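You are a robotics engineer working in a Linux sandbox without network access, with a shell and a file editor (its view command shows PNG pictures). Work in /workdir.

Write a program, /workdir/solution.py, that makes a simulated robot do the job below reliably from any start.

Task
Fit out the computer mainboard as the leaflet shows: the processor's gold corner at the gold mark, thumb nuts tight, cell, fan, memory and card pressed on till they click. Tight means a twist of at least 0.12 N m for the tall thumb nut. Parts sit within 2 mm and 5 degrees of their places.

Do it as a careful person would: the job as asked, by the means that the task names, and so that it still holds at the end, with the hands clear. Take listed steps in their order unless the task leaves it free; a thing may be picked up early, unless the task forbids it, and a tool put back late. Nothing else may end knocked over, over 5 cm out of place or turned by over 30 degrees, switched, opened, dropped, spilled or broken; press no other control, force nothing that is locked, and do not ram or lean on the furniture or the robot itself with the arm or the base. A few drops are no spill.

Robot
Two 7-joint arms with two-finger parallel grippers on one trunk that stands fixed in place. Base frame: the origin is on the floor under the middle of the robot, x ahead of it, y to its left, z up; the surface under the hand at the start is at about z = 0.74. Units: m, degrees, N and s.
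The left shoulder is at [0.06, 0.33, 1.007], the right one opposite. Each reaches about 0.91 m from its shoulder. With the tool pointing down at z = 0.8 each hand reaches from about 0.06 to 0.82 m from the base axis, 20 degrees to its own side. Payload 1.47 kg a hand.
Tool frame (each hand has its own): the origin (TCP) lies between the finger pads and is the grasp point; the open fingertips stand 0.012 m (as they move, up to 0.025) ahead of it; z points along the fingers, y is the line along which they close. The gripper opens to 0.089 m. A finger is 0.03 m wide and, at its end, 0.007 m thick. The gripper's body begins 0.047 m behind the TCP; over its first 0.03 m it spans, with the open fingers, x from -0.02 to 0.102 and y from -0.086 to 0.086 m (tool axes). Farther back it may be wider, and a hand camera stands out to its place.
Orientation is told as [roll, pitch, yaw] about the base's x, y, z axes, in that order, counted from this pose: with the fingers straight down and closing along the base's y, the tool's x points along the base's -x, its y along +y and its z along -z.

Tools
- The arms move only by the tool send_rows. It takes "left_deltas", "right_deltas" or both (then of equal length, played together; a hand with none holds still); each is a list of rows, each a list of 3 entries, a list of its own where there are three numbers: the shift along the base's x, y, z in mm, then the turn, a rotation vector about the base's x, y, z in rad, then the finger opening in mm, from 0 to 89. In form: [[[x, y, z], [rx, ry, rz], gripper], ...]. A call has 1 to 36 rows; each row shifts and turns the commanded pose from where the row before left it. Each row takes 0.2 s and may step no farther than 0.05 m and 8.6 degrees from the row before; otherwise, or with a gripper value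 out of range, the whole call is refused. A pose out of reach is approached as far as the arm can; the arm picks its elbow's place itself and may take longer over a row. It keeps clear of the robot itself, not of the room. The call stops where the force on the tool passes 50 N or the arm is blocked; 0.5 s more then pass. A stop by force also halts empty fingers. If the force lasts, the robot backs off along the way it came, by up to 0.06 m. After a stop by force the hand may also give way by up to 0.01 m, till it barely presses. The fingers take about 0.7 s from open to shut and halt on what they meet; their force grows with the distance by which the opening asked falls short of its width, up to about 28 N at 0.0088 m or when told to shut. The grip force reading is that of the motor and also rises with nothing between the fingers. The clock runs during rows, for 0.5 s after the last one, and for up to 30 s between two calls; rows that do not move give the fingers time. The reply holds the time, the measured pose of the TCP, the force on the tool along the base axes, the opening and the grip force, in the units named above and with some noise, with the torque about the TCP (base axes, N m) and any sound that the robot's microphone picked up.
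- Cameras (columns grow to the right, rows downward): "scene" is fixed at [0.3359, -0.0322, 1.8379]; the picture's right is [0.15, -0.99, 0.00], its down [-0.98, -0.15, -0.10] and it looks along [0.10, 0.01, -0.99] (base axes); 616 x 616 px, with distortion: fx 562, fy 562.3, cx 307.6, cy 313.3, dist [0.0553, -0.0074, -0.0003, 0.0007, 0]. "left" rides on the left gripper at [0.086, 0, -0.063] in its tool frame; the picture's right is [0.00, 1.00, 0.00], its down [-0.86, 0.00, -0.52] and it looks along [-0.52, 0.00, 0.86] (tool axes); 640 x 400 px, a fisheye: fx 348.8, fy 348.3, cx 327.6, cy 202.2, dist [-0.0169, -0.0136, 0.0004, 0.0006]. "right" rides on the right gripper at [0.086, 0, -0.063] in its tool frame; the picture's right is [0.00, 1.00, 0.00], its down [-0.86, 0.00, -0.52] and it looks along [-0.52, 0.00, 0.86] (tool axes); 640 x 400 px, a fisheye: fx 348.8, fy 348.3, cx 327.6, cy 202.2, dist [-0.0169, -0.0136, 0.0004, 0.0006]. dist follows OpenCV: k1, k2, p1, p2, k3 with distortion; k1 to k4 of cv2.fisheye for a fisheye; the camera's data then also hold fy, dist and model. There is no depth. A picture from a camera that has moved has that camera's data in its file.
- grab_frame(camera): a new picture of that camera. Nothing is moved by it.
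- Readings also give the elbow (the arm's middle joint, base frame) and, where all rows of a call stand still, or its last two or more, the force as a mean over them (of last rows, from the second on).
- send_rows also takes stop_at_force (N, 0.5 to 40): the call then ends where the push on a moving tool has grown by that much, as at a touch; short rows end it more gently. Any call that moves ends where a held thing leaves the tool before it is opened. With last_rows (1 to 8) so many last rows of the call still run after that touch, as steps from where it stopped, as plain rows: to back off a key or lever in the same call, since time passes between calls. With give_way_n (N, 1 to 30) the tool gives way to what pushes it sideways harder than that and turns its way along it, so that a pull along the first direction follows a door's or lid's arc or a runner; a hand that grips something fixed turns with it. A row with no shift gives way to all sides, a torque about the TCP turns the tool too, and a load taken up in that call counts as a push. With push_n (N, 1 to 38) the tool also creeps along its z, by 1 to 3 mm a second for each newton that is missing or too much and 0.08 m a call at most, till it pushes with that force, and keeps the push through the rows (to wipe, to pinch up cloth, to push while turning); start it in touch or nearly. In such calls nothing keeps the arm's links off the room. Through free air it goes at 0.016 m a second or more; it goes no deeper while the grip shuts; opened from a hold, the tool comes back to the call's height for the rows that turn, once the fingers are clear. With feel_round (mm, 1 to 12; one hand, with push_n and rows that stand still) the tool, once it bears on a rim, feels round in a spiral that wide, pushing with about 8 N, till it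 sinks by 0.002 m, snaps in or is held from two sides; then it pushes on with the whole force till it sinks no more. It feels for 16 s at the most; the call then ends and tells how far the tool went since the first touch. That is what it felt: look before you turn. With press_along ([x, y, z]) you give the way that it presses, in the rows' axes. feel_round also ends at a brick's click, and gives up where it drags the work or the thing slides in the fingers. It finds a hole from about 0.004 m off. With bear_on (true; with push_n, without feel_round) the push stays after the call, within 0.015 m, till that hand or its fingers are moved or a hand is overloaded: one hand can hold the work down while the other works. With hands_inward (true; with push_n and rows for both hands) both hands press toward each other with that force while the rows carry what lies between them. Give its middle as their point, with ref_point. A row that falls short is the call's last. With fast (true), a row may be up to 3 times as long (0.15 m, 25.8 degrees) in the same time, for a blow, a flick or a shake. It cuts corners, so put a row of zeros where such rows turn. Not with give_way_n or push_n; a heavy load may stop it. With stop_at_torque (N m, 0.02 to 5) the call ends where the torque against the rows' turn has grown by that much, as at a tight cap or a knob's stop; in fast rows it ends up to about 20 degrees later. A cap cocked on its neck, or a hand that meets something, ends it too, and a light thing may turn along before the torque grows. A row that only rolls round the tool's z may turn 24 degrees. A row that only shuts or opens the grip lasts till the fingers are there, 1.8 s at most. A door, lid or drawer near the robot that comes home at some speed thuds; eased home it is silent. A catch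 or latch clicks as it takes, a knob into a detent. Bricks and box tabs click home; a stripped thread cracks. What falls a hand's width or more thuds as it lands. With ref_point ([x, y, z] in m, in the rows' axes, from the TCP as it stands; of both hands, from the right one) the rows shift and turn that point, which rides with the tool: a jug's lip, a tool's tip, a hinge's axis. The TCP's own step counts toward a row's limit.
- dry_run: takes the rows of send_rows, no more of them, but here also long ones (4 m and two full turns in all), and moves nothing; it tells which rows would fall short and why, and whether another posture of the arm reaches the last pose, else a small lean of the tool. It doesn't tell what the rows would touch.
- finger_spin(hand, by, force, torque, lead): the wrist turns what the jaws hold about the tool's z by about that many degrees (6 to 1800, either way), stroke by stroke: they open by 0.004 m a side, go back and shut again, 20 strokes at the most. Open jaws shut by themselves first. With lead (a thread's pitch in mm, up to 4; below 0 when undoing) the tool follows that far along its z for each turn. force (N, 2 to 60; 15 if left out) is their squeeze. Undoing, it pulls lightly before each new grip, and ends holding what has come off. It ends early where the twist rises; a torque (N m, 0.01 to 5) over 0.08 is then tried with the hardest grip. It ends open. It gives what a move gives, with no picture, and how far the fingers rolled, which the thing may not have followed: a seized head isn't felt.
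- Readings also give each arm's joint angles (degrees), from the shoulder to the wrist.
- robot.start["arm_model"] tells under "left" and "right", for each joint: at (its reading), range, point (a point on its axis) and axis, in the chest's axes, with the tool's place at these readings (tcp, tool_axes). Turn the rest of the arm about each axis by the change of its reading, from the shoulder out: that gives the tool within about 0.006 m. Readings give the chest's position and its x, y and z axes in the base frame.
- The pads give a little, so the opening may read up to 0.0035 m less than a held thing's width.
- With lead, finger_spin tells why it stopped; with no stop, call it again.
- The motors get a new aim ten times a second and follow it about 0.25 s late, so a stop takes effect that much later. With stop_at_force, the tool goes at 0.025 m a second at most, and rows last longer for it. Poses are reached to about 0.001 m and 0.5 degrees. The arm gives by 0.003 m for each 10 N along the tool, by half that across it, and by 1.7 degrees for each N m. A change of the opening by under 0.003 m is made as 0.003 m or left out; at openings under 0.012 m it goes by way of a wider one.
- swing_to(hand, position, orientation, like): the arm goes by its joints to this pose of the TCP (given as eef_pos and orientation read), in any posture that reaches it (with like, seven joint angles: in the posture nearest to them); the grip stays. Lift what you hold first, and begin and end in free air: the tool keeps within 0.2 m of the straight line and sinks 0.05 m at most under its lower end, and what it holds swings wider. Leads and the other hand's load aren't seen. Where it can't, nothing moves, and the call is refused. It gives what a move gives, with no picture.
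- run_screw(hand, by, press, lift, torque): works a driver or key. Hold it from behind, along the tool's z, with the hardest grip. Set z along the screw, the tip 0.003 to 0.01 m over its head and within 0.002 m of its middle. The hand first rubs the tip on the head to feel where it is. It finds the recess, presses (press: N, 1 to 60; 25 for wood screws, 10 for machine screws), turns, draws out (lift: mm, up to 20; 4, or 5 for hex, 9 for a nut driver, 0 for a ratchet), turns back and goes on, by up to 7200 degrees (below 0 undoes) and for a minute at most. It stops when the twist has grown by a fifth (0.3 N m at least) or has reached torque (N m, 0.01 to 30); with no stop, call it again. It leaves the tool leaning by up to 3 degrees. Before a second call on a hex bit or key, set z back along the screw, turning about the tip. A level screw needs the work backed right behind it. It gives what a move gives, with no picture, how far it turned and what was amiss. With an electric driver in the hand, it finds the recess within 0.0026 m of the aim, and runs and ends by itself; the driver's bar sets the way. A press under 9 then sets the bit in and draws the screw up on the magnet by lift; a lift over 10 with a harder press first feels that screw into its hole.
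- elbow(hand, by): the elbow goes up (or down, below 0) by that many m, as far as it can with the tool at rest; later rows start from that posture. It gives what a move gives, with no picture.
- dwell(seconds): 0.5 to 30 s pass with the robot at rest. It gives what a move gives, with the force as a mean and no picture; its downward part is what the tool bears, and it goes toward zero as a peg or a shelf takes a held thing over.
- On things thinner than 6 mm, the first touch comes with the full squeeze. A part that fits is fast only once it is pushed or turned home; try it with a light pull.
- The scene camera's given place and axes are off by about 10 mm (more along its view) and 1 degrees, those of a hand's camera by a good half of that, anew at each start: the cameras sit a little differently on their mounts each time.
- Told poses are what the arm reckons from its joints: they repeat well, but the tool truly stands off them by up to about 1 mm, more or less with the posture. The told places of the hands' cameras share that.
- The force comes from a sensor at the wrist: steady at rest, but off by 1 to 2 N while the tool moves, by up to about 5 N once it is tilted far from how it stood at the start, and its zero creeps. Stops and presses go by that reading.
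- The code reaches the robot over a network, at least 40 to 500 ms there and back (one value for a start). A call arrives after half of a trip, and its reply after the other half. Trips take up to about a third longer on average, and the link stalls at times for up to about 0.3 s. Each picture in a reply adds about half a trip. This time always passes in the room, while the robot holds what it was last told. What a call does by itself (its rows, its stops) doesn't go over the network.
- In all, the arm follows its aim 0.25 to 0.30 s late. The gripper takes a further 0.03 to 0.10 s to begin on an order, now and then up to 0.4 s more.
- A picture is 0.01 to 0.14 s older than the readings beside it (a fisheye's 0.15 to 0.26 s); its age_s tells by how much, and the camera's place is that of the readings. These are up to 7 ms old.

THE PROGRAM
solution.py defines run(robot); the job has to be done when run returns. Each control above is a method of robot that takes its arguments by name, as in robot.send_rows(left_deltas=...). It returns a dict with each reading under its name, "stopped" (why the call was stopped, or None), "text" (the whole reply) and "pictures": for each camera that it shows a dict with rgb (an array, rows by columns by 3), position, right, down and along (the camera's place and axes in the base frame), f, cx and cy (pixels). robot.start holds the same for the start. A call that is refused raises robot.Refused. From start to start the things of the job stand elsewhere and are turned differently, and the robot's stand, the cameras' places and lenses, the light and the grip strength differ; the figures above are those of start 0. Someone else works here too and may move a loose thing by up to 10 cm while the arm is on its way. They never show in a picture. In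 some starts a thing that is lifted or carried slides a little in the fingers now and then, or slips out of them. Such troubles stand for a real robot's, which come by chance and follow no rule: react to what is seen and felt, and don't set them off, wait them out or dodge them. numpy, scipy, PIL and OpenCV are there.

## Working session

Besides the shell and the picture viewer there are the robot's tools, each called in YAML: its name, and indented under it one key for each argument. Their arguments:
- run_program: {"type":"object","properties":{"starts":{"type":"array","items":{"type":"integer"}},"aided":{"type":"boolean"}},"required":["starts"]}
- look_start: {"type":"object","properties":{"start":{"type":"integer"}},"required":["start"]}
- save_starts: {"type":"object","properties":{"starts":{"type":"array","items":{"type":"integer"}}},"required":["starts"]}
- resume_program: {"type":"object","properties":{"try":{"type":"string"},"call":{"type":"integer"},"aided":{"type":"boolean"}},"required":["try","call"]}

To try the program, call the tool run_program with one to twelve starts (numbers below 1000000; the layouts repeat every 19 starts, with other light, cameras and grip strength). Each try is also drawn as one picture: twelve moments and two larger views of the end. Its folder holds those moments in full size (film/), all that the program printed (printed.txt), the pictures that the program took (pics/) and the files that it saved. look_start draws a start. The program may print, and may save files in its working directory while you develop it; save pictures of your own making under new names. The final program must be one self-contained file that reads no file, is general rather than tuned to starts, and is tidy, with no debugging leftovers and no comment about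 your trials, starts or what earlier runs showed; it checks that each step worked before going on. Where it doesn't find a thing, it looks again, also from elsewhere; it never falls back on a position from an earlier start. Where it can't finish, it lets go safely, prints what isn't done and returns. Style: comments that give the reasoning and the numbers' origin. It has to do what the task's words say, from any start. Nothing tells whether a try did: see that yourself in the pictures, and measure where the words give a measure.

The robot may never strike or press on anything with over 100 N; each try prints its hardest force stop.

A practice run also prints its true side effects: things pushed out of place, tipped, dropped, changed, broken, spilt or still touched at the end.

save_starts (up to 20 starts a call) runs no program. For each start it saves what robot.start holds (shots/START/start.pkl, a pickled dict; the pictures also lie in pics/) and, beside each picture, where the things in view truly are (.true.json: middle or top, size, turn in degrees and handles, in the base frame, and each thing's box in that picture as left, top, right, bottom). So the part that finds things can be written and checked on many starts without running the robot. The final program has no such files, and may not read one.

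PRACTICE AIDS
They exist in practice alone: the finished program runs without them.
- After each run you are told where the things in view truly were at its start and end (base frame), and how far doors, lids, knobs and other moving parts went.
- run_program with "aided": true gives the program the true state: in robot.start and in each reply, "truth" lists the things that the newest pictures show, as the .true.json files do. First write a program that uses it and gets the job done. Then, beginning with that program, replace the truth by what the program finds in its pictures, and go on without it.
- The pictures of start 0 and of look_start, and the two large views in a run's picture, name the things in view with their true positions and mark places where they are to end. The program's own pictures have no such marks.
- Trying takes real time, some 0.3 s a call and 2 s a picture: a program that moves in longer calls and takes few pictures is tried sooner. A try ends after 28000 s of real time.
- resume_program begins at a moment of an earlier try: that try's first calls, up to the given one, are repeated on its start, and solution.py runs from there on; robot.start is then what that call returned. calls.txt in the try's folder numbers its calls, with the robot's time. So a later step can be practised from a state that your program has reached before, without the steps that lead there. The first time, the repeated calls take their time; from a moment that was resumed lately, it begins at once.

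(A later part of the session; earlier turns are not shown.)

View /workdir/v/a.png

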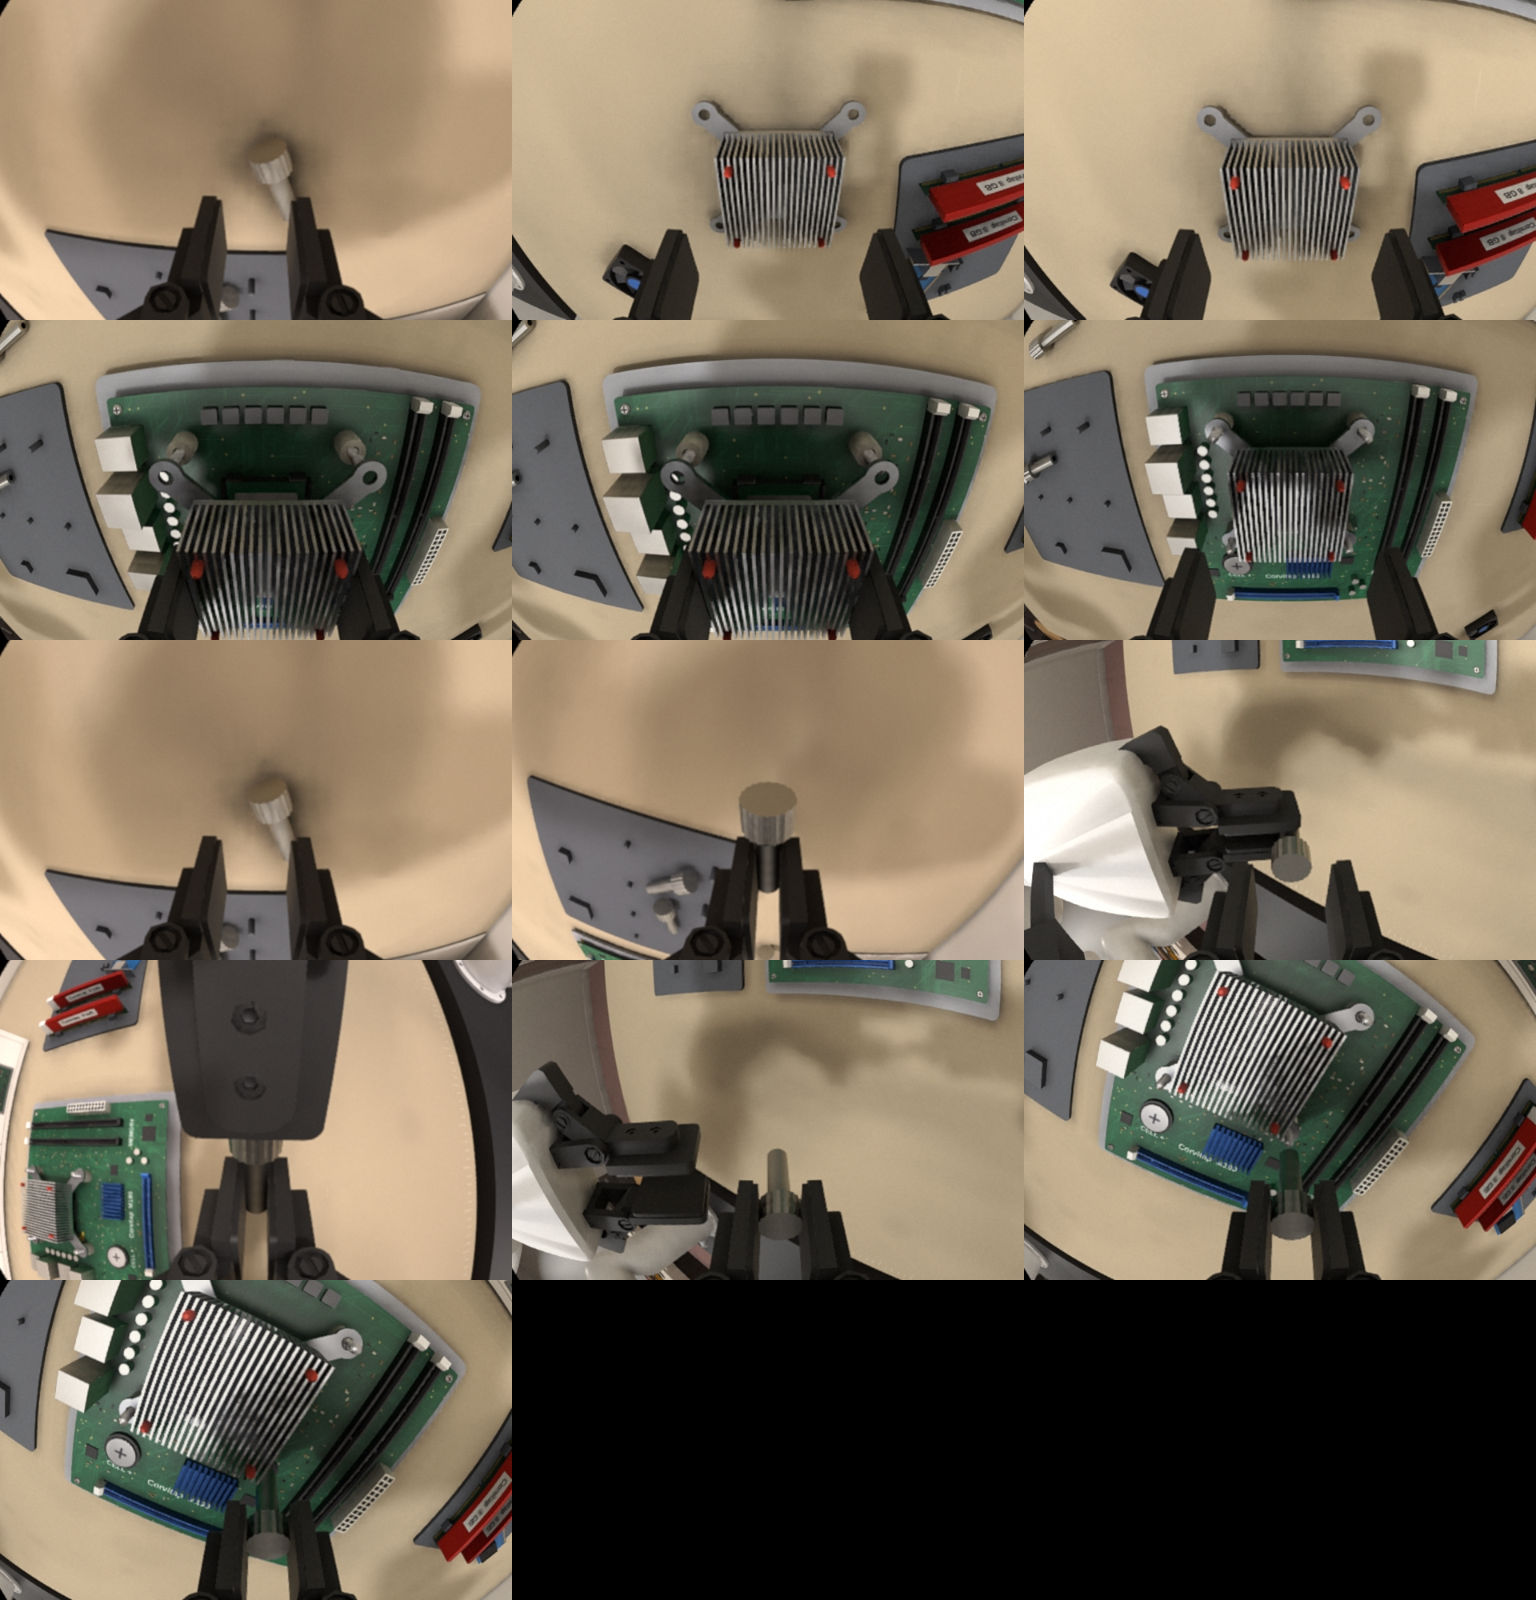

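```bash
cd /workdir; ls; wc -l src/*; cat src/10_geometry.py src/20_vision.py
```

```text
__pycache__
ba.py
ba_left.pkl
base.py
cal0.pkl
cal5.pkl
cal6.pkl
dev.py
exp.py
g1.py
g2.py
g3.py
g4.py
geo.py
kin.py
lg
main.py
mont.py
pics
rec.py
runs
shots
solution.py
src
start0
t1.py
t2.py
t3.py
t4.py
t5.py
t6.py
t7.py
t8.py
t9.py
v
v_left.pkl
xr.npy
   82 src/10_geometry.py
  239 src/20_vision.py
   97 src/30_models.py
  143 src/40_arm.py
  561 total
import itertools

import cv2
import numpy as np
from numpy.linalg import inv, norm
from scipy.spatial.transform import Rotation

# ---------------------------------------------------------------------------
# Poses: 4 x 4 matrices, in mm; angles in degrees
# ---------------------------------------------------------------------------

UP = np.array([0.0, 0.0, 1.0])


def shift(x=0.0, y=0.0, z=0.0):
    pose = np.eye(4)
    pose[:3, 3] = x, y, z
    return pose


def turn(x=0.0, y=0.0, z=0.0):
    """The turn with this rotation vector."""
    pose = np.eye(4)
    pose[:3, :3] = cv2.Rodrigues(np.radians([x, y, z], dtype=float))[0]
    return pose


def step(six):
    return shift(*six[:3]) @ turn(*six[3:6])


def apply(pose, points):
    return np.asarray(points, float) @ pose[:3, :3].T + pose[:3, 3]


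def place_of(pose):
    return pose[:3, 3].copy()


def yaw_of(pose):
    return np.degrees(np.arctan2(pose[1, 0], pose[0, 0]))


def tilt_of(pose):
    """How far the pose's z stands from the vertical."""
    return np.degrees(np.arccos(np.clip(pose[2, 2], -1, 1)))


def turn_between(a, b):
    """The rotation vector (rad, base axes) that takes the axes of a to those of b."""
    return Rotation.from_matrix(b[:3, :3] @ a[:3, :3].T).as_rotvec()


def apart(a, b):
    """The distance and the angle between two poses."""
    return norm(a[:3, 3] - b[:3, 3]), np.degrees(norm(turn_between(a, b)))


def wrapped(angle, period=360):
    return (angle + period / 2) % period - period / 2


def unit(vectors):
    vectors = np.asarray(vectors, float)
    return vectors / np.maximum(norm(vectors, axis=-1, keepdims=True), 1e-9)


def box(x0, x1, y0, y1, z0, z1):
    return np.array([[x0, y0, z0], [x1, y1, z1]], float)


def hidden(points, eye, boxes):
    """Which points have one of the boxes between them and the eye (all in the boxes' frame)."""
    if not len(boxes):
        return np.zeros(len(points), bool)
    ray = eye - points
    ray[np.abs(ray) < 1e-6] = 1e-6
    cuts = (np.asarray(boxes)[:, :, None] - points) / ray
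    enters, leaves = cuts.min(1).max(-1), cuts.max(1).min(-1)
    return ((enters < leaves) & (leaves > 0) & (enters < 1)).any(0)


# ---------------------------------------------------------------------------
# Seeing: edge models, fitted to the pictures of the hand cameras
# ---------------------------------------------------------------------------

# How the inside of an outline differs from what lies round it, as weights of red, green
# and blue. The hues sum to zero, so shade and shadow don't count. ANY takes every change.
LIGHT, DARK = unit([1, 1, 1]), unit([-1, -1, -1])
GREEN, GOLD = unit([-1, 1, 0]), unit([1, 0, -1])
BLUE, RED = unit([-1, 0, 1]), unit([2, -1, -1])
ANY = np.zeros(3)


def rect(x0, x1, y0, y1):
    return [(x0, y0), (x1, y0), (x1, y1), (x0, y1)]


def square(x, y, half):
    return rect(x - half, x + half, y - half, y + half)


def circle(x, y, radius, sides=24):
    angles = np.arange(sides) * 2 * np.pi / sides
    return np.c_[np.cos(angles), np.sin(angles)] * radius * 1.004 + (x, y)


class Shape:
    """A thing as short pieces of edge, and as boxes that hide edges and stand in the way."""

    def __init__(self, *boxes):
        self.boxes = list(boxes)
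        # A piece: place, direction, outward direction, its two faces' normals, contrast.
        self.pieces = np.zeros((0, 6, 3))

    def edge(self, a, b, outward, face, other_face, contrast, spacing):
        a, b = np.asarray(a, float), np.asarray(b, float)
        count = max(1, round(norm(b - a) / spacing))
        pieces = np.tile(np.array([a, unit(b - a), unit(outward), face, other_face, contrast]), (count, 1, 1))
        pieces[:, 0] += (np.arange(count)[:, None] + 0.5) / count * (b - a)
        self.pieces = np.concatenate([self.pieces, pieces])
        return self

    def patch(self, outline, z, contrast, spacing=2.0):
        """A flat mark that faces +z. Outlines run anticlockwise."""
        for a, b in zip(outline, np.roll(outline, -1, 0)):
            side = unit([b[1] - a[1], a[0] - b[0], 0])
            self.edge([*a, z], [*b, z], side, UP, np.zeros(3), contrast, spacing)
        return self

    def prism(self, outline, z0, z1, contrast, spacing=2.0):
        """A body of one colour; only its silhouette is looked for."""
        following = np.roll(outline, -1, 0)
        sides = [unit([b[1] - a[1], a[0] - b[0], 0]) for a, b in zip(outline, following)]
        for a, b, side, before in zip(outline, following, sides, np.roll(sides, 1, 0)):
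            self.edge([*a, z1], [*b, z1], side + UP, UP, side, contrast, spacing)
            self.edge([*a, z0], [*b, z0], side - UP, -UP, side, contrast, spacing)
            if z1 - z0 > 2 * spacing:
                self.edge([*a, z0], [*a, z1], side + before, before, side, contrast, spacing)
        return self

    def add(self, other, pose):
        """Takes in another shape, put at this pose."""
        pieces = other.pieces.copy()
        pieces[:, :5] = pieces[:, :5] @ pose[:3, :3].T
        pieces[:, 0] += pose[:3, 3]
        self.pieces = np.concatenate([self.pieces, pieces])
        for corners in other.boxes:
            corners = apply(pose, list(itertools.product(*corners.T)))
            self.boxes.append(np.array([corners.min(0), corners.max(0)]))
        return self

    def seen_from(self, eye):
        """The pieces that show as an outline: one of their faces is turned to the eye, one not."""
        to_eye = unit(eye - self.pieces[:, 0])
        facing = np.einsum('nkj,nj->nk', self.pieces[:, 3:5], to_eye) > 0
        pieces = self.pieces[facing[:, 0] != facing[:, 1]]
        # The boxes are shrunk a little so that they don't hide their own edges.
        shrunk = [b + np.minimum(0.7, (b[1] - b[0]) / 2.5) * [[1], [-1]] for b in self.boxes]
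        return pieces[~hidden(pieces[:, 0], eye, shrunk)]


def tip_z(opening):
    """How far the fingertips stand ahead of the TCP. They swing on 55 mm links, which gives
    the stated 12 mm when open and 25 mm at the most."""
    return np.sqrt(55.0 ** 2 - (opening / 2 - 8.9) ** 2) - 30.04


class View:
    """A picture of a hand camera, with the tool's pose and the opening at that moment."""

    def __init__(self, picture, tool, opening, camera):
        self.tool, self.opening, self.camera = tool, opening, camera
        self.raw = picture['rgb']
        self.focus = np.array([picture['f'], picture.get('fy', picture['f'])])
        self.centre = np.array([picture['cx'], picture['cy']])
        self.dist = np.asarray(picture['dist'], float)[:4]
        self.size = np.array(self.raw.shape[1::-1])
        tip, half = tip_z(opening), opening / 2
        finger = [box(-17, 17, half - 1.5, half + 11, -30, tip + 1.5), box(-20, 20, half - 5, half + 30, -60, tip - 36)]
        self.fingers = finger + [b[::-1] * [-1, -1, 1] * 1.0 for b in finger]
        self._smooth = {}

    @property
    def pose(self):
        return self.tool @ self.camera.mount

    def rgb(self, blur=0.7):
        if blur not in self._smooth:
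            self._smooth[blur] = cv2.GaussianBlur(self.raw.astype(np.float32), (0, 0), blur)
        return self._smooth[blur] * self.camera.balance

    def pixels(self, points):
        """Points in the camera's frame to pixels (the fisheye model of OpenCV)."""
        off_axis = np.hypot(points[..., 0], points[..., 1])
        angle = np.minimum(np.arctan2(off_axis, points[..., 2]), 1.4)
        bent = angle * np.polyval([*self.dist[::-1], 1], angle ** 2)
        return points[..., :2] * (bent / np.maximum(off_axis, 1e-9))[..., None] * self.focus + self.centre

    def shows(self, points, margin=4, fingers=True):
        """Which points (camera frame) lie in the picture and not behind a finger."""
        pixels = self.pixels(points)
        # The lens leaves the picture's corners black, from a radius of about 1.03 f on.
        inside = ((pixels > margin) & (pixels < self.size - 1 - margin)).all(-1)
        inside &= norm((pixels - self.centre) / self.focus, axis=-1) < 1.0
        if fingers:
            mount = self.camera.mount
            inside &= ~hidden(apply(mount, points), place_of(mount), self.fingers)
        return inside

    def sample(self, pixels, blur=0.7):
        pixels = pixels.astype(np.float32)
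        return cv2.remap(self.rgb(blur), pixels[..., 0], pixels[..., 1], cv2.INTER_LINEAR, None, cv2.BORDER_REPLICATE)

    def colours(self, points):
        """The colours at those of the points (base frame) that the picture shows."""
        points = apply(inv(self.pose), points)
        points = points[self.shows(points)]
        return self.sample(self.pixels(points)[None])[0] if len(points) else np.zeros((0, 3))

    def outline(self, shape, relative, fingers=True):
        """The visible pieces of a shape at this pose in the camera's frame: the pieces, their
        pixels, and their outward normals in the picture."""
        pieces = shape.seen_from(place_of(inv(relative)))
        pieces = pieces[self.shows(apply(relative, pieces[:, 0]), fingers=fingers)]
        here, ahead, outside = (self.pixels(apply(relative, pieces[:, 0] + 0.2 * d))
                                for d in (0, pieces[:, 1], pieces[:, 2]))
        normal = unit(ahead - here)[:, ::-1] * [1, -1]
        normal *= np.sign(np.sum(normal * (outside - here), 1))[:, None]
        return pieces, here, normal

    def edges_near(self, pieces, pixels, normal, reach):
        """For each piece the offset (px, along its normal) and the strength of the best edge."""
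        offsets = np.arange(-reach - 2, reach + 3)
        line = pixels[:, None] + offsets[:, None] * normal[:, None]
        across = normal[:, None, ::-1] * [1, -1]
        profile = sum(self.sample(line + k * across) for k in (-1, 0, 1)) / 3
        strength = contrast_of(profile[:, :-2], profile[:, 2:], pieces[:, None, 5], relative=False)
        level = profile.mean((1, 2))[:, None] + 40
        before, middle, after = strength[:, :-2], strength[:, 1:-1], strength[:, 2:]
        peak = (middle >= before) & (middle > after)
        # Among clear edges the nearest wins; a faint one must be much nearer.
        merit = peak * np.clip(middle / level, 0, 0.3) ** 0.5 * np.exp(-0.5 * (offsets[2:-2] / (0.7 * reach)) ** 2)
        best = np.arange(len(pieces)), merit.argmax(1)
        curve = np.minimum(before[best] - 2 * middle[best] + after[best], -1e-6)
        fine = np.clip(0.5 * (before[best] - after[best]) / curve, -0.5, 0.5)
        return offsets[2:-2][best[1]] + fine, (middle * peak / level)[best]


def contrast_of(inside, outside, weights, relative=True):
    change = inside - outside
    contrast = np.where(weights.any(-1), np.sum(change * weights, -1), 0.8 * norm(change, axis=-1))
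    return contrast / ((inside + outside).mean(-1) / 2 + 40) if relative else contrast


CLEAR_EDGE = 0.06  # relative contrast over 2 px; grain and the mats' shading stay under half of it


def adjust(sightings, spread, reaches=(8, 5, 3, 2)):
    """Finds the unknowns that lay model edges best on picture edges.

    A sighting is (view, shape, relative), where relative(unknowns) is the shape's pose in the
    camera's frame. The unknowns start at zero and are expected within their spread.
    Returns them, and for each sighting the count of visible pieces and of those that match.
    """
    spread = np.asarray(spread, float)
    x = np.zeros(len(spread))
    free = np.flatnonzero(spread)
    for reach in reaches:
        found = []
        for view, shape, relative in sightings:
            pieces, pixels, normal = view.outline(shape, relative(x), fingers=not hasattr(shape, 'is_gripper'))
            if len(pieces):
                offset, strength = view.edges_near(pieces, pixels, normal, reach)
                found.append((view, relative, pieces[:, 0], pixels + offset[:, None] * normal, normal, strength))
        if not found:
            return x, np.zeros((len(sightings), 2))

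        def misses(x):
            return np.concatenate([np.sum((view.pixels(apply(relative(x), points)) - edge) * normal, 1)
                                   for view, relative, points, edge, normal, _ in found])

        strength = np.concatenate([f[5] for f in found])
        trust = np.clip(strength / CLEAR_EDGE - 0.5, 0, 1)
        miss = misses(x)
        slopes = np.stack([(misses(x + 0.01 * np.eye(len(x))[i]) - miss) / 0.01 for i in free], 1)
        # Neighbouring pieces err together, so each counts as if good to about 2 px.
        prior, change = 4 / spread[free] ** 2, np.zeros(len(free))
        for scale in np.geomspace(reach, 0.2 * reach + 0.1, 6):
            weight = trust / (1 + ((miss + slopes @ change) / scale) ** 2) ** 1.5
            change = np.linalg.solve(slopes.T @ (slopes * weight[:, None]) + np.diag(prior),
                                     -slopes.T @ (weight * miss) - prior * x[free])
        x[free] += change
    return x, np.array([matches(view, shape, relative(x)) for view, shape, relative in sightings])


def matches(view, shape, relative):
    """The count of the shape's visible pieces, and of those with a clear edge within a pixel."""
    pieces, pixels, normal = view.outline(shape, relative, fingers=not hasattr(shape, 'is_gripper'))
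    if not len(pieces):
        return 0, 0
    offset, strength = view.edges_near(pieces, pixels, normal, 2)
    return len(pieces), np.sum(np.clip(strength / CLEAR_EDGE - 0.5, 0, 1) * np.clip(2 - 1.4 * np.abs(offset), 0, 1))


def share(counts):
    """The share of matching pieces; a handful of them proves nothing."""
    visible, matching = np.sum(counts, 0)
    return matching / max(visible, 25)


def refine(shape, views, pose, spread, reaches=(8, 5, 3, 2)):
    """The best pose near this one, and its share of matching edges. The spread (three shifts,
    three turns) counts along the base's axes, round the pose's origin."""
    origin = shift(*place_of(pose))
    axes = inv(origin) @ pose
    sightings = [(view, shape, lambda x, before=inv(view.pose) @ origin: before @ step(x) @ axes) for view in views]
    x, counts = adjust(sightings, spread, reaches)
    return origin @ step(x) @ axes, share(counts)
```

```bash
cd /workdir; cat src/30_models.py src/40_arm.py
```

```text
# ---------------------------------------------------------------------------
# The things, as measured in calibrated close-ups
# ---------------------------------------------------------------------------

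TABLE_Z = 740.0
TRAY = 16.4  # from the table to the board's green top, whose middle is the board's origin
SOCKET = np.array([-18.0, 32.0])
STUDS = [SOCKET + (x, y) for y in (37.5, -37.5) for x in (37.5, -37.5)]
STUD_TOP = 26.0
HOLDER = np.array([-58.0, -42.0])
MEMORY_SLOTS = (54.0, 73.0)
CARD_SLOT = -78.0


def board_shape():
    shape = Shape(box(-106, 106, -106, 106, -TRAY, 0), box(-95, -78, -12, 85, 0, 27), box(83, 94, -31, 23, 0, 12),
                  box(-20, 14, -52, -28, 0, 8), box(-72, -64, 6, 59, 0, 7), box(-47, 9, 79, 87, 0, 5),
                  box(-71, 25, -82, -74, 0, 7), *(box(x - 3.6, x + 3.6, -50, 95, 0, 6.2) for x in MEMORY_SLOTS),
                  *(box(x - 2.5, x + 2.5, y - 2.5, y + 2.5, 0, STUD_TOP) for x, y in STUDS))
    shape.prism(square(0, 0, 94.8), -1.6, 0, GREEN, 6)
    shape.patch([(-49.2, 0.8), (-37.5, 0.8), (-49.2, 12.5)], 0, GOLD, 1.5)
    shape.patch(square(*SOCKET, 17.7), 3.1, GOLD, 2.5).patch(square(*SOCKET, 5.5), 3.1, -GOLD)
    shape.prism(circle(*HOLDER, 12.1), 0, 2.9, -GREEN).patch(rect(-63.2, -52.8, -44.2, -39.8), 1, LIGHT, 1.5)
    for x, y in [(-68, 10 + 9 * k) for k in range(6)] + [(36, -60), (44, -68), (36, -76)]:
        shape.patch(circle(x, y, 3.15, 12), 6.5, LIGHT)
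    for chip in square(62, -77, 7), rect(74, 81, -80, -72), rect(22, 32, -44, -36), square(-79.5, -55.5, 4.5):
        shape.prism(chip, 0, 0.8, -GREEN)
    shape.patch(rect(83.3, 93.6, -30.5, 22.5), 11.8, LIGHT, 3)
    for x in MEMORY_SLOTS:
        shape.patch(rect(x - 3.75, x + 3.75, 90.7, 95.1), 9.6, LIGHT, 1.5)
    shape.patch(rect(-70.7, -66.4, -81.8, -74.2), 9.6, LIGHT, 1.5)
    shape.prism(rect(-66.4, 24.9, -81.7, -74.3), 0, 6.7, BLUE, 4).prism(rect(-20.2, 14.1, -51.7, -28.3), 0, 8, BLUE, 3)
    return shape


BOARD = board_shape()


# Each part has its origin in the middle of its foot, and the board's axes when it is fitted.


def processor_shape():
    shape = Shape(box(-18.75, 18.75, -18.75, 18.75, 0, 1.3), box(-15, 15, -15, 15, 0, 4.4))
    shape.prism(square(0, 0, 18.75), 0, 1.3, GREEN).patch(square(0, 0, 15.1), 4.4, LIGHT)
    shape.patch([(-14, -14), (-6, -14), (-14, -6)], 4.4, GOLD, 1)
    return shape.patch([(-18.8, -18.8), (-9, -18.8), (-18.8, -9)], 1.3, GOLD, 1.5)


def cell_shape():
    shape = Shape(box(-10, 10, -7, 7, 0, 3.2), box(-7, 7, -10, 10, 0, 3.2)).patch(circle(0, 0, 10.1), 3.2, ANY)
    return shape


def spacer_shape():
    shape = Shape(box(-6, 6, -4, 4, 0, 12), box(-4, 4, -6, 6, 0, 12))
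    return shape.patch(circle(0, 0, 6.05, 16), 12, ANY).patch(circle(0, 0, 2.7, 16), 12, DARK).prism(circle(0, 0, 6, 16), 0, 12, ANY, 3)


def sink_shape():
    shape = Shape(box(-27, 27, -28, 28, 0, 33.6)).prism(rect(-27, 27, -28, 28), 6.3, 33.6, ANY, 4)
    corner = Shape(box(31, 44, 31, 44, 4.6, 6.3), box(26, 35, 26, 35, 4.6, 6.3), box(20.3, 23.7, 20.3, 23.7, 33, 39))
    corner.patch(circle(37.5, 37.5, 2.95, 12), 6.3, ANY).patch(circle(37.5, 37.5, 7, 16), 6.3, ANY)
    corner.prism(circle(22, 22, 1.7, 8), 33.6, 37.5, RED, 1.2)
    for quarter in range(4):
        shape.add(corner, turn(z=90 * quarter))
    return shape


def fan_shape():
    outline = [p[:2] for k in range(4) for p in apply(turn(z=90 * k), [(27.9, 24, 0), (26.7, 26.7, 0), (24, 27.9, 0)])]
    shape = Shape(box(-28, 28, -28, 28, 0, 15)).prism(outline, 0, 15, DARK, 3).patch(circle(0, 0, 8.1), 14.1, BLUE)
    for x, y in square(0, 0, 22):
        shape.patch(circle(x, y, 2.3, 8), 15, DARK)
    return shape


def nut_shape():
    shape = Shape(box(-5, 5, -3.5, 3.5, 0, 33), box(-3.5, 3.5, -5, 5, 0, 33), box(-9, 9, -6, 6, 33, 45), box(-6, 6, -9, 9, 33, 45))
    return shape.prism(circle(0, 0, 4.9, 16), 0, 33, ANY).prism(circle(0, 0, 8.85), 33, 45, ANY)


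def stick_shape():
    shape = Shape(box(-3.4, 3.4, -63.5, 63.5, 7.7, 33.5), box(-0.7, 0.7, -66.5, 66.5, 0, 12))
    shape.prism(rect(-3.4, 3.4, -63.5, 51.6), 7.7, 33.3, RED, 4).prism(rect(-3.5, 3.5, 51.6, 63.6), 7.7, 33.5, LIGHT)
    label = Shape().patch(rect(-30.7, 30.7, 13.4, 28.1), 3.4, -RED, 3)
    return shape.add(label, turn(z=90) @ turn(x=90)).add(label, turn(z=-90) @ turn(x=90))


def card_shape():
    """Drawn as it lies on its back, with the gold edge on y = 0, and then stood up."""
    bodies = box(-9.6, 26.2, -48.2, -20.3, 0, 8.5), box(-55.7, -37.9, -39.2, -22.1, 0, 13.1), box(-57.3, -55.8, -62, -10, -1.3, 15.4)
    flat = Shape(box(-56, 42.1, -52.4, -10, -0.8, 0.8), box(-42.1, 42.1, -10, 0, -0.8, 0.8), *bodies)
    flat.prism([(-56, -52.4), (42.1, -52.4), (42.1, 0), (-42.1, 0), (-42.1, -10), (-56, -10)], -0.8, 0.8, BLUE, 3)
    flat.prism(rect(-9.6, 26.2, -48.2, -20.3), 0.8, 8.5, -BLUE, 3).prism(rect(-29.7, -18.1, -26, -16.4), 0.8, 2.4, -BLUE)
    flat.patch(rect(-55.7, -37.9, -39.2, -22.1), 13.1, LIGHT).patch(rect(-57.3, -55.8, -62, -10), 15.4, LIGHT, 3)
    flat.patch(rect(-27.4, 40.8, -4, -1.1), 0.8, GOLD, 3)
    return Shape().add(flat, turn(x=-90))


# ---------------------------------------------------------------------------
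# The arms
# ---------------------------------------------------------------------------

FINGERS_DOWN = np.diag([-1.0, 1.0, -1.0, 1.0])
# The stated place of a hand camera; its axes are the picture's right, down and along.
STATED_MOUNT = shift(86.3, 0, -63) @ turn(y=-31.15) @ turn(z=90)
WIDE_OPEN = 88.0


def hand(yaw, lean=0.0):
    """Tool axes with the fingers down and the camera towards this bearing. A lean turns the
    tool about the line along which it closes, and raises the camera's side."""
    return turn(z=yaw + 180) @ FINGERS_DOWN @ turn(y=lean)


class Chain:
    """An arm's kinematics, for many postures at once."""

    def __init__(self, start, name):
        model = start['arm_model'][name]
        chest = shift(*np.multiply(start['chest position'], 1000))
        chest[:3, :3] = np.transpose(start['chest axes'])
        self.zero, self.range = np.array(model['at']), np.array(model['range'])
        self.points = apply(chest, np.multiply(model['point'], 1000))
        self.axes = unit(model['axis'] @ chest[:3, :3].T)
        tool = shift(*np.multiply(model['tcp'], 1000))
        tool[:3, :3] = Rotation.from_matrix(np.transpose(model['tool_axes'])).as_matrix()
        self.tool = chest @ tool
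        self.shoulder = self.points[1]

    def forward(self, joints):
        """The tool's poses, and the joints' points and axes."""
        turns = np.radians(joints - self.zero)[..., None] * self.axes
        turns = Rotation.from_rotvec(turns.reshape(-1, 3)).as_matrix().reshape(-1, 7, 3, 3)
        links = np.tile(np.eye(4), (len(joints), 7, 1, 1))
        links[..., :3, :3] = turns
        links[..., :3, 3] = self.points - np.einsum('njab,jb->nja', turns, self.points)
        for j in range(1, 7):
            links[:, j] = links[:, j - 1] @ links[:, j]
        points = np.einsum('njab,jb->nja', links[..., :3, :3], self.points) + links[..., :3, 3]
        return links[:, 6] @ self.tool, points, np.einsum('njab,jb->nja', links[..., :3, :3], self.axes)

    def solve(self, poses):
        """Joint angles for these poses, with the elbow straight above the line from shoulder to
        wrist, where it is clear of the room. NaN where a pose is out of reach."""
        poses = np.asarray(poses).reshape(-1, 4, 4)
        out = poses[:, :3, 3] - 250 * poses[:, :3, 2] - self.shoulder
        joints = np.tile([0.0, 20, 0, 90, 0, 70, 0], (len(poses), 1))
        joints[:, 0] = np.degrees(np.arctan2(out[:, 1], out[:, 0])) * self.axes[0, 2]
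        moving = [0, 1, 3, 4, 5]
        for _ in range(25):
            # The last joint only rolls the tool, so first the TCP and the tool's z are met.
            tools, points, axes = self.forward(joints)
            miss = np.c_[poses[:, :3, 3] - tools[:, :3, 3], 300 * (poses[:, :3, 2] - tools[:, :3, 2])]
            if np.abs(miss).max() < 0.05:
                break
            slopes = np.concatenate([np.cross(axes, tools[:, None, :3, 3] - points),
                                     300 * np.cross(axes, tools[:, None, :3, 2])], -1)[:, moving]
            change = np.linalg.solve(slopes @ slopes.transpose(0, 2, 1) + 100 * np.eye(5), slopes @ miss[..., None])[..., 0]
            joints[:, moving] += np.degrees(change / np.maximum(1, np.abs(change).max(1, keepdims=True) / 0.4))
        x, wanted = tools[:, :3, 0], poses[:, :3, 0]
        joints[:, 6] = np.degrees(np.arctan2(np.sum(np.cross(x, wanted) * axes[:, 6], 1), np.sum(x * wanted, 1)))
        inside = ((joints > self.range[:, 0] + 4) & (joints < self.range[:, 1] - 4)).all(1)
        joints[~inside | (norm(miss, axis=1) > 0.5)] = np.nan
        return joints


class Camera:
    def __init__(self):
        self.mount = STATED_MOUNT
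        self.balance = np.ones(3, np.float32)


class Arm:
    """One arm with its hand camera and its latest readings."""

    def __init__(self, robot, name):
        self.robot, self.name = robot, name
        self.chain, self.camera = Chain(robot.start, name), Camera()
        self.read(robot.start)
        self.jaws = min(self.opening, WIDE_OPEN)  # the opening that was last asked for

    def read(self, reply):
        def reading(key):
            return np.array(reply[f'{self.name}_{key}'], float)

        self.pose = shift(*1000 * reading('eef_pos'))
        self.pose[:3, :3] = Rotation.from_euler('xyz', reading('orientation'), degrees=True).as_matrix()
        self.pose = self.pose @ FINGERS_DOWN
        self.opening, self.joints = 1000 * reading('opening'), reading('joint angles')
        self.force, self.torque = reading('ft_force'), reading('wrist_torque')
        return reply

    def view(self, picture):
        # The camera's axes are told to more digits than the tool's angles.
        axes = np.transpose([picture[key] for key in ('right', 'down', 'along')])
        tool = self.pose.copy()
        tool[:3, :3] = Rotation.from_matrix(axes).as_matrix() @ STATED_MOUNT[:3, :3].T
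        return View(picture, tool, self.opening, self.camera)

    def look(self):
        return self.view(self.robot.grab_frame(camera=self.name)['pictures'][self.name])

    def rows(self, start, end, pace=40.0):
        """The rows of a straight move, with this many mm in each."""
        travel, rotation = place_of(end) - place_of(start), turn_between(start, end)
        count = int(np.ceil(max(norm(travel) / pace, np.degrees(norm(rotation)) / 8, 1e-3)))
        return [[(travel / count).tolist(), (rotation / count).tolist(), self.jaws]] * count

    def still(self, count=1):
        return [[[0, 0, 0], [0, 0, 0], self.jaws]] * count

    def send(self, rows, **options):
        for first in range(0, len(rows), 36):
            reply = self.read(self.robot.send_rows(**{f'{self.name}_deltas': rows[first:first + 36]}, **options))
            if reply['stopped']:
                break
        return reply

    def move(self, *way, pace=40.0, **options):
        """Goes through these poses. Counting from the measured pose takes out the arm's sag."""
        rows = [row for a, b in zip((self.pose, *way), way) for row in self.rows(a, b, pace)]
        return self.send(rows + self.still(2), **options)

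    def settle(self, pose, within=0.25):
        for _ in range(3):
            distance, angle = apart(self.pose, pose)
            if distance < within and angle < within:
                break
            self.move(pose)

    def set_jaws(self, opening):
        self.jaws = float(np.clip(opening, 0, WIDE_OPEN))
        return self.send(self.still(3))

    def swing(self, pose):
        joints = self.chain.solve(pose)[0]
        angles = Rotation.from_matrix((pose @ FINGERS_DOWN)[:3, :3]).as_euler('xyz', degrees=True)
        return self.read(self.robot.swing_to(hand=self.name, position=(place_of(pose) / 1000).tolist(),
                                             orientation=angles.tolist(), like=joints.tolist()))
```

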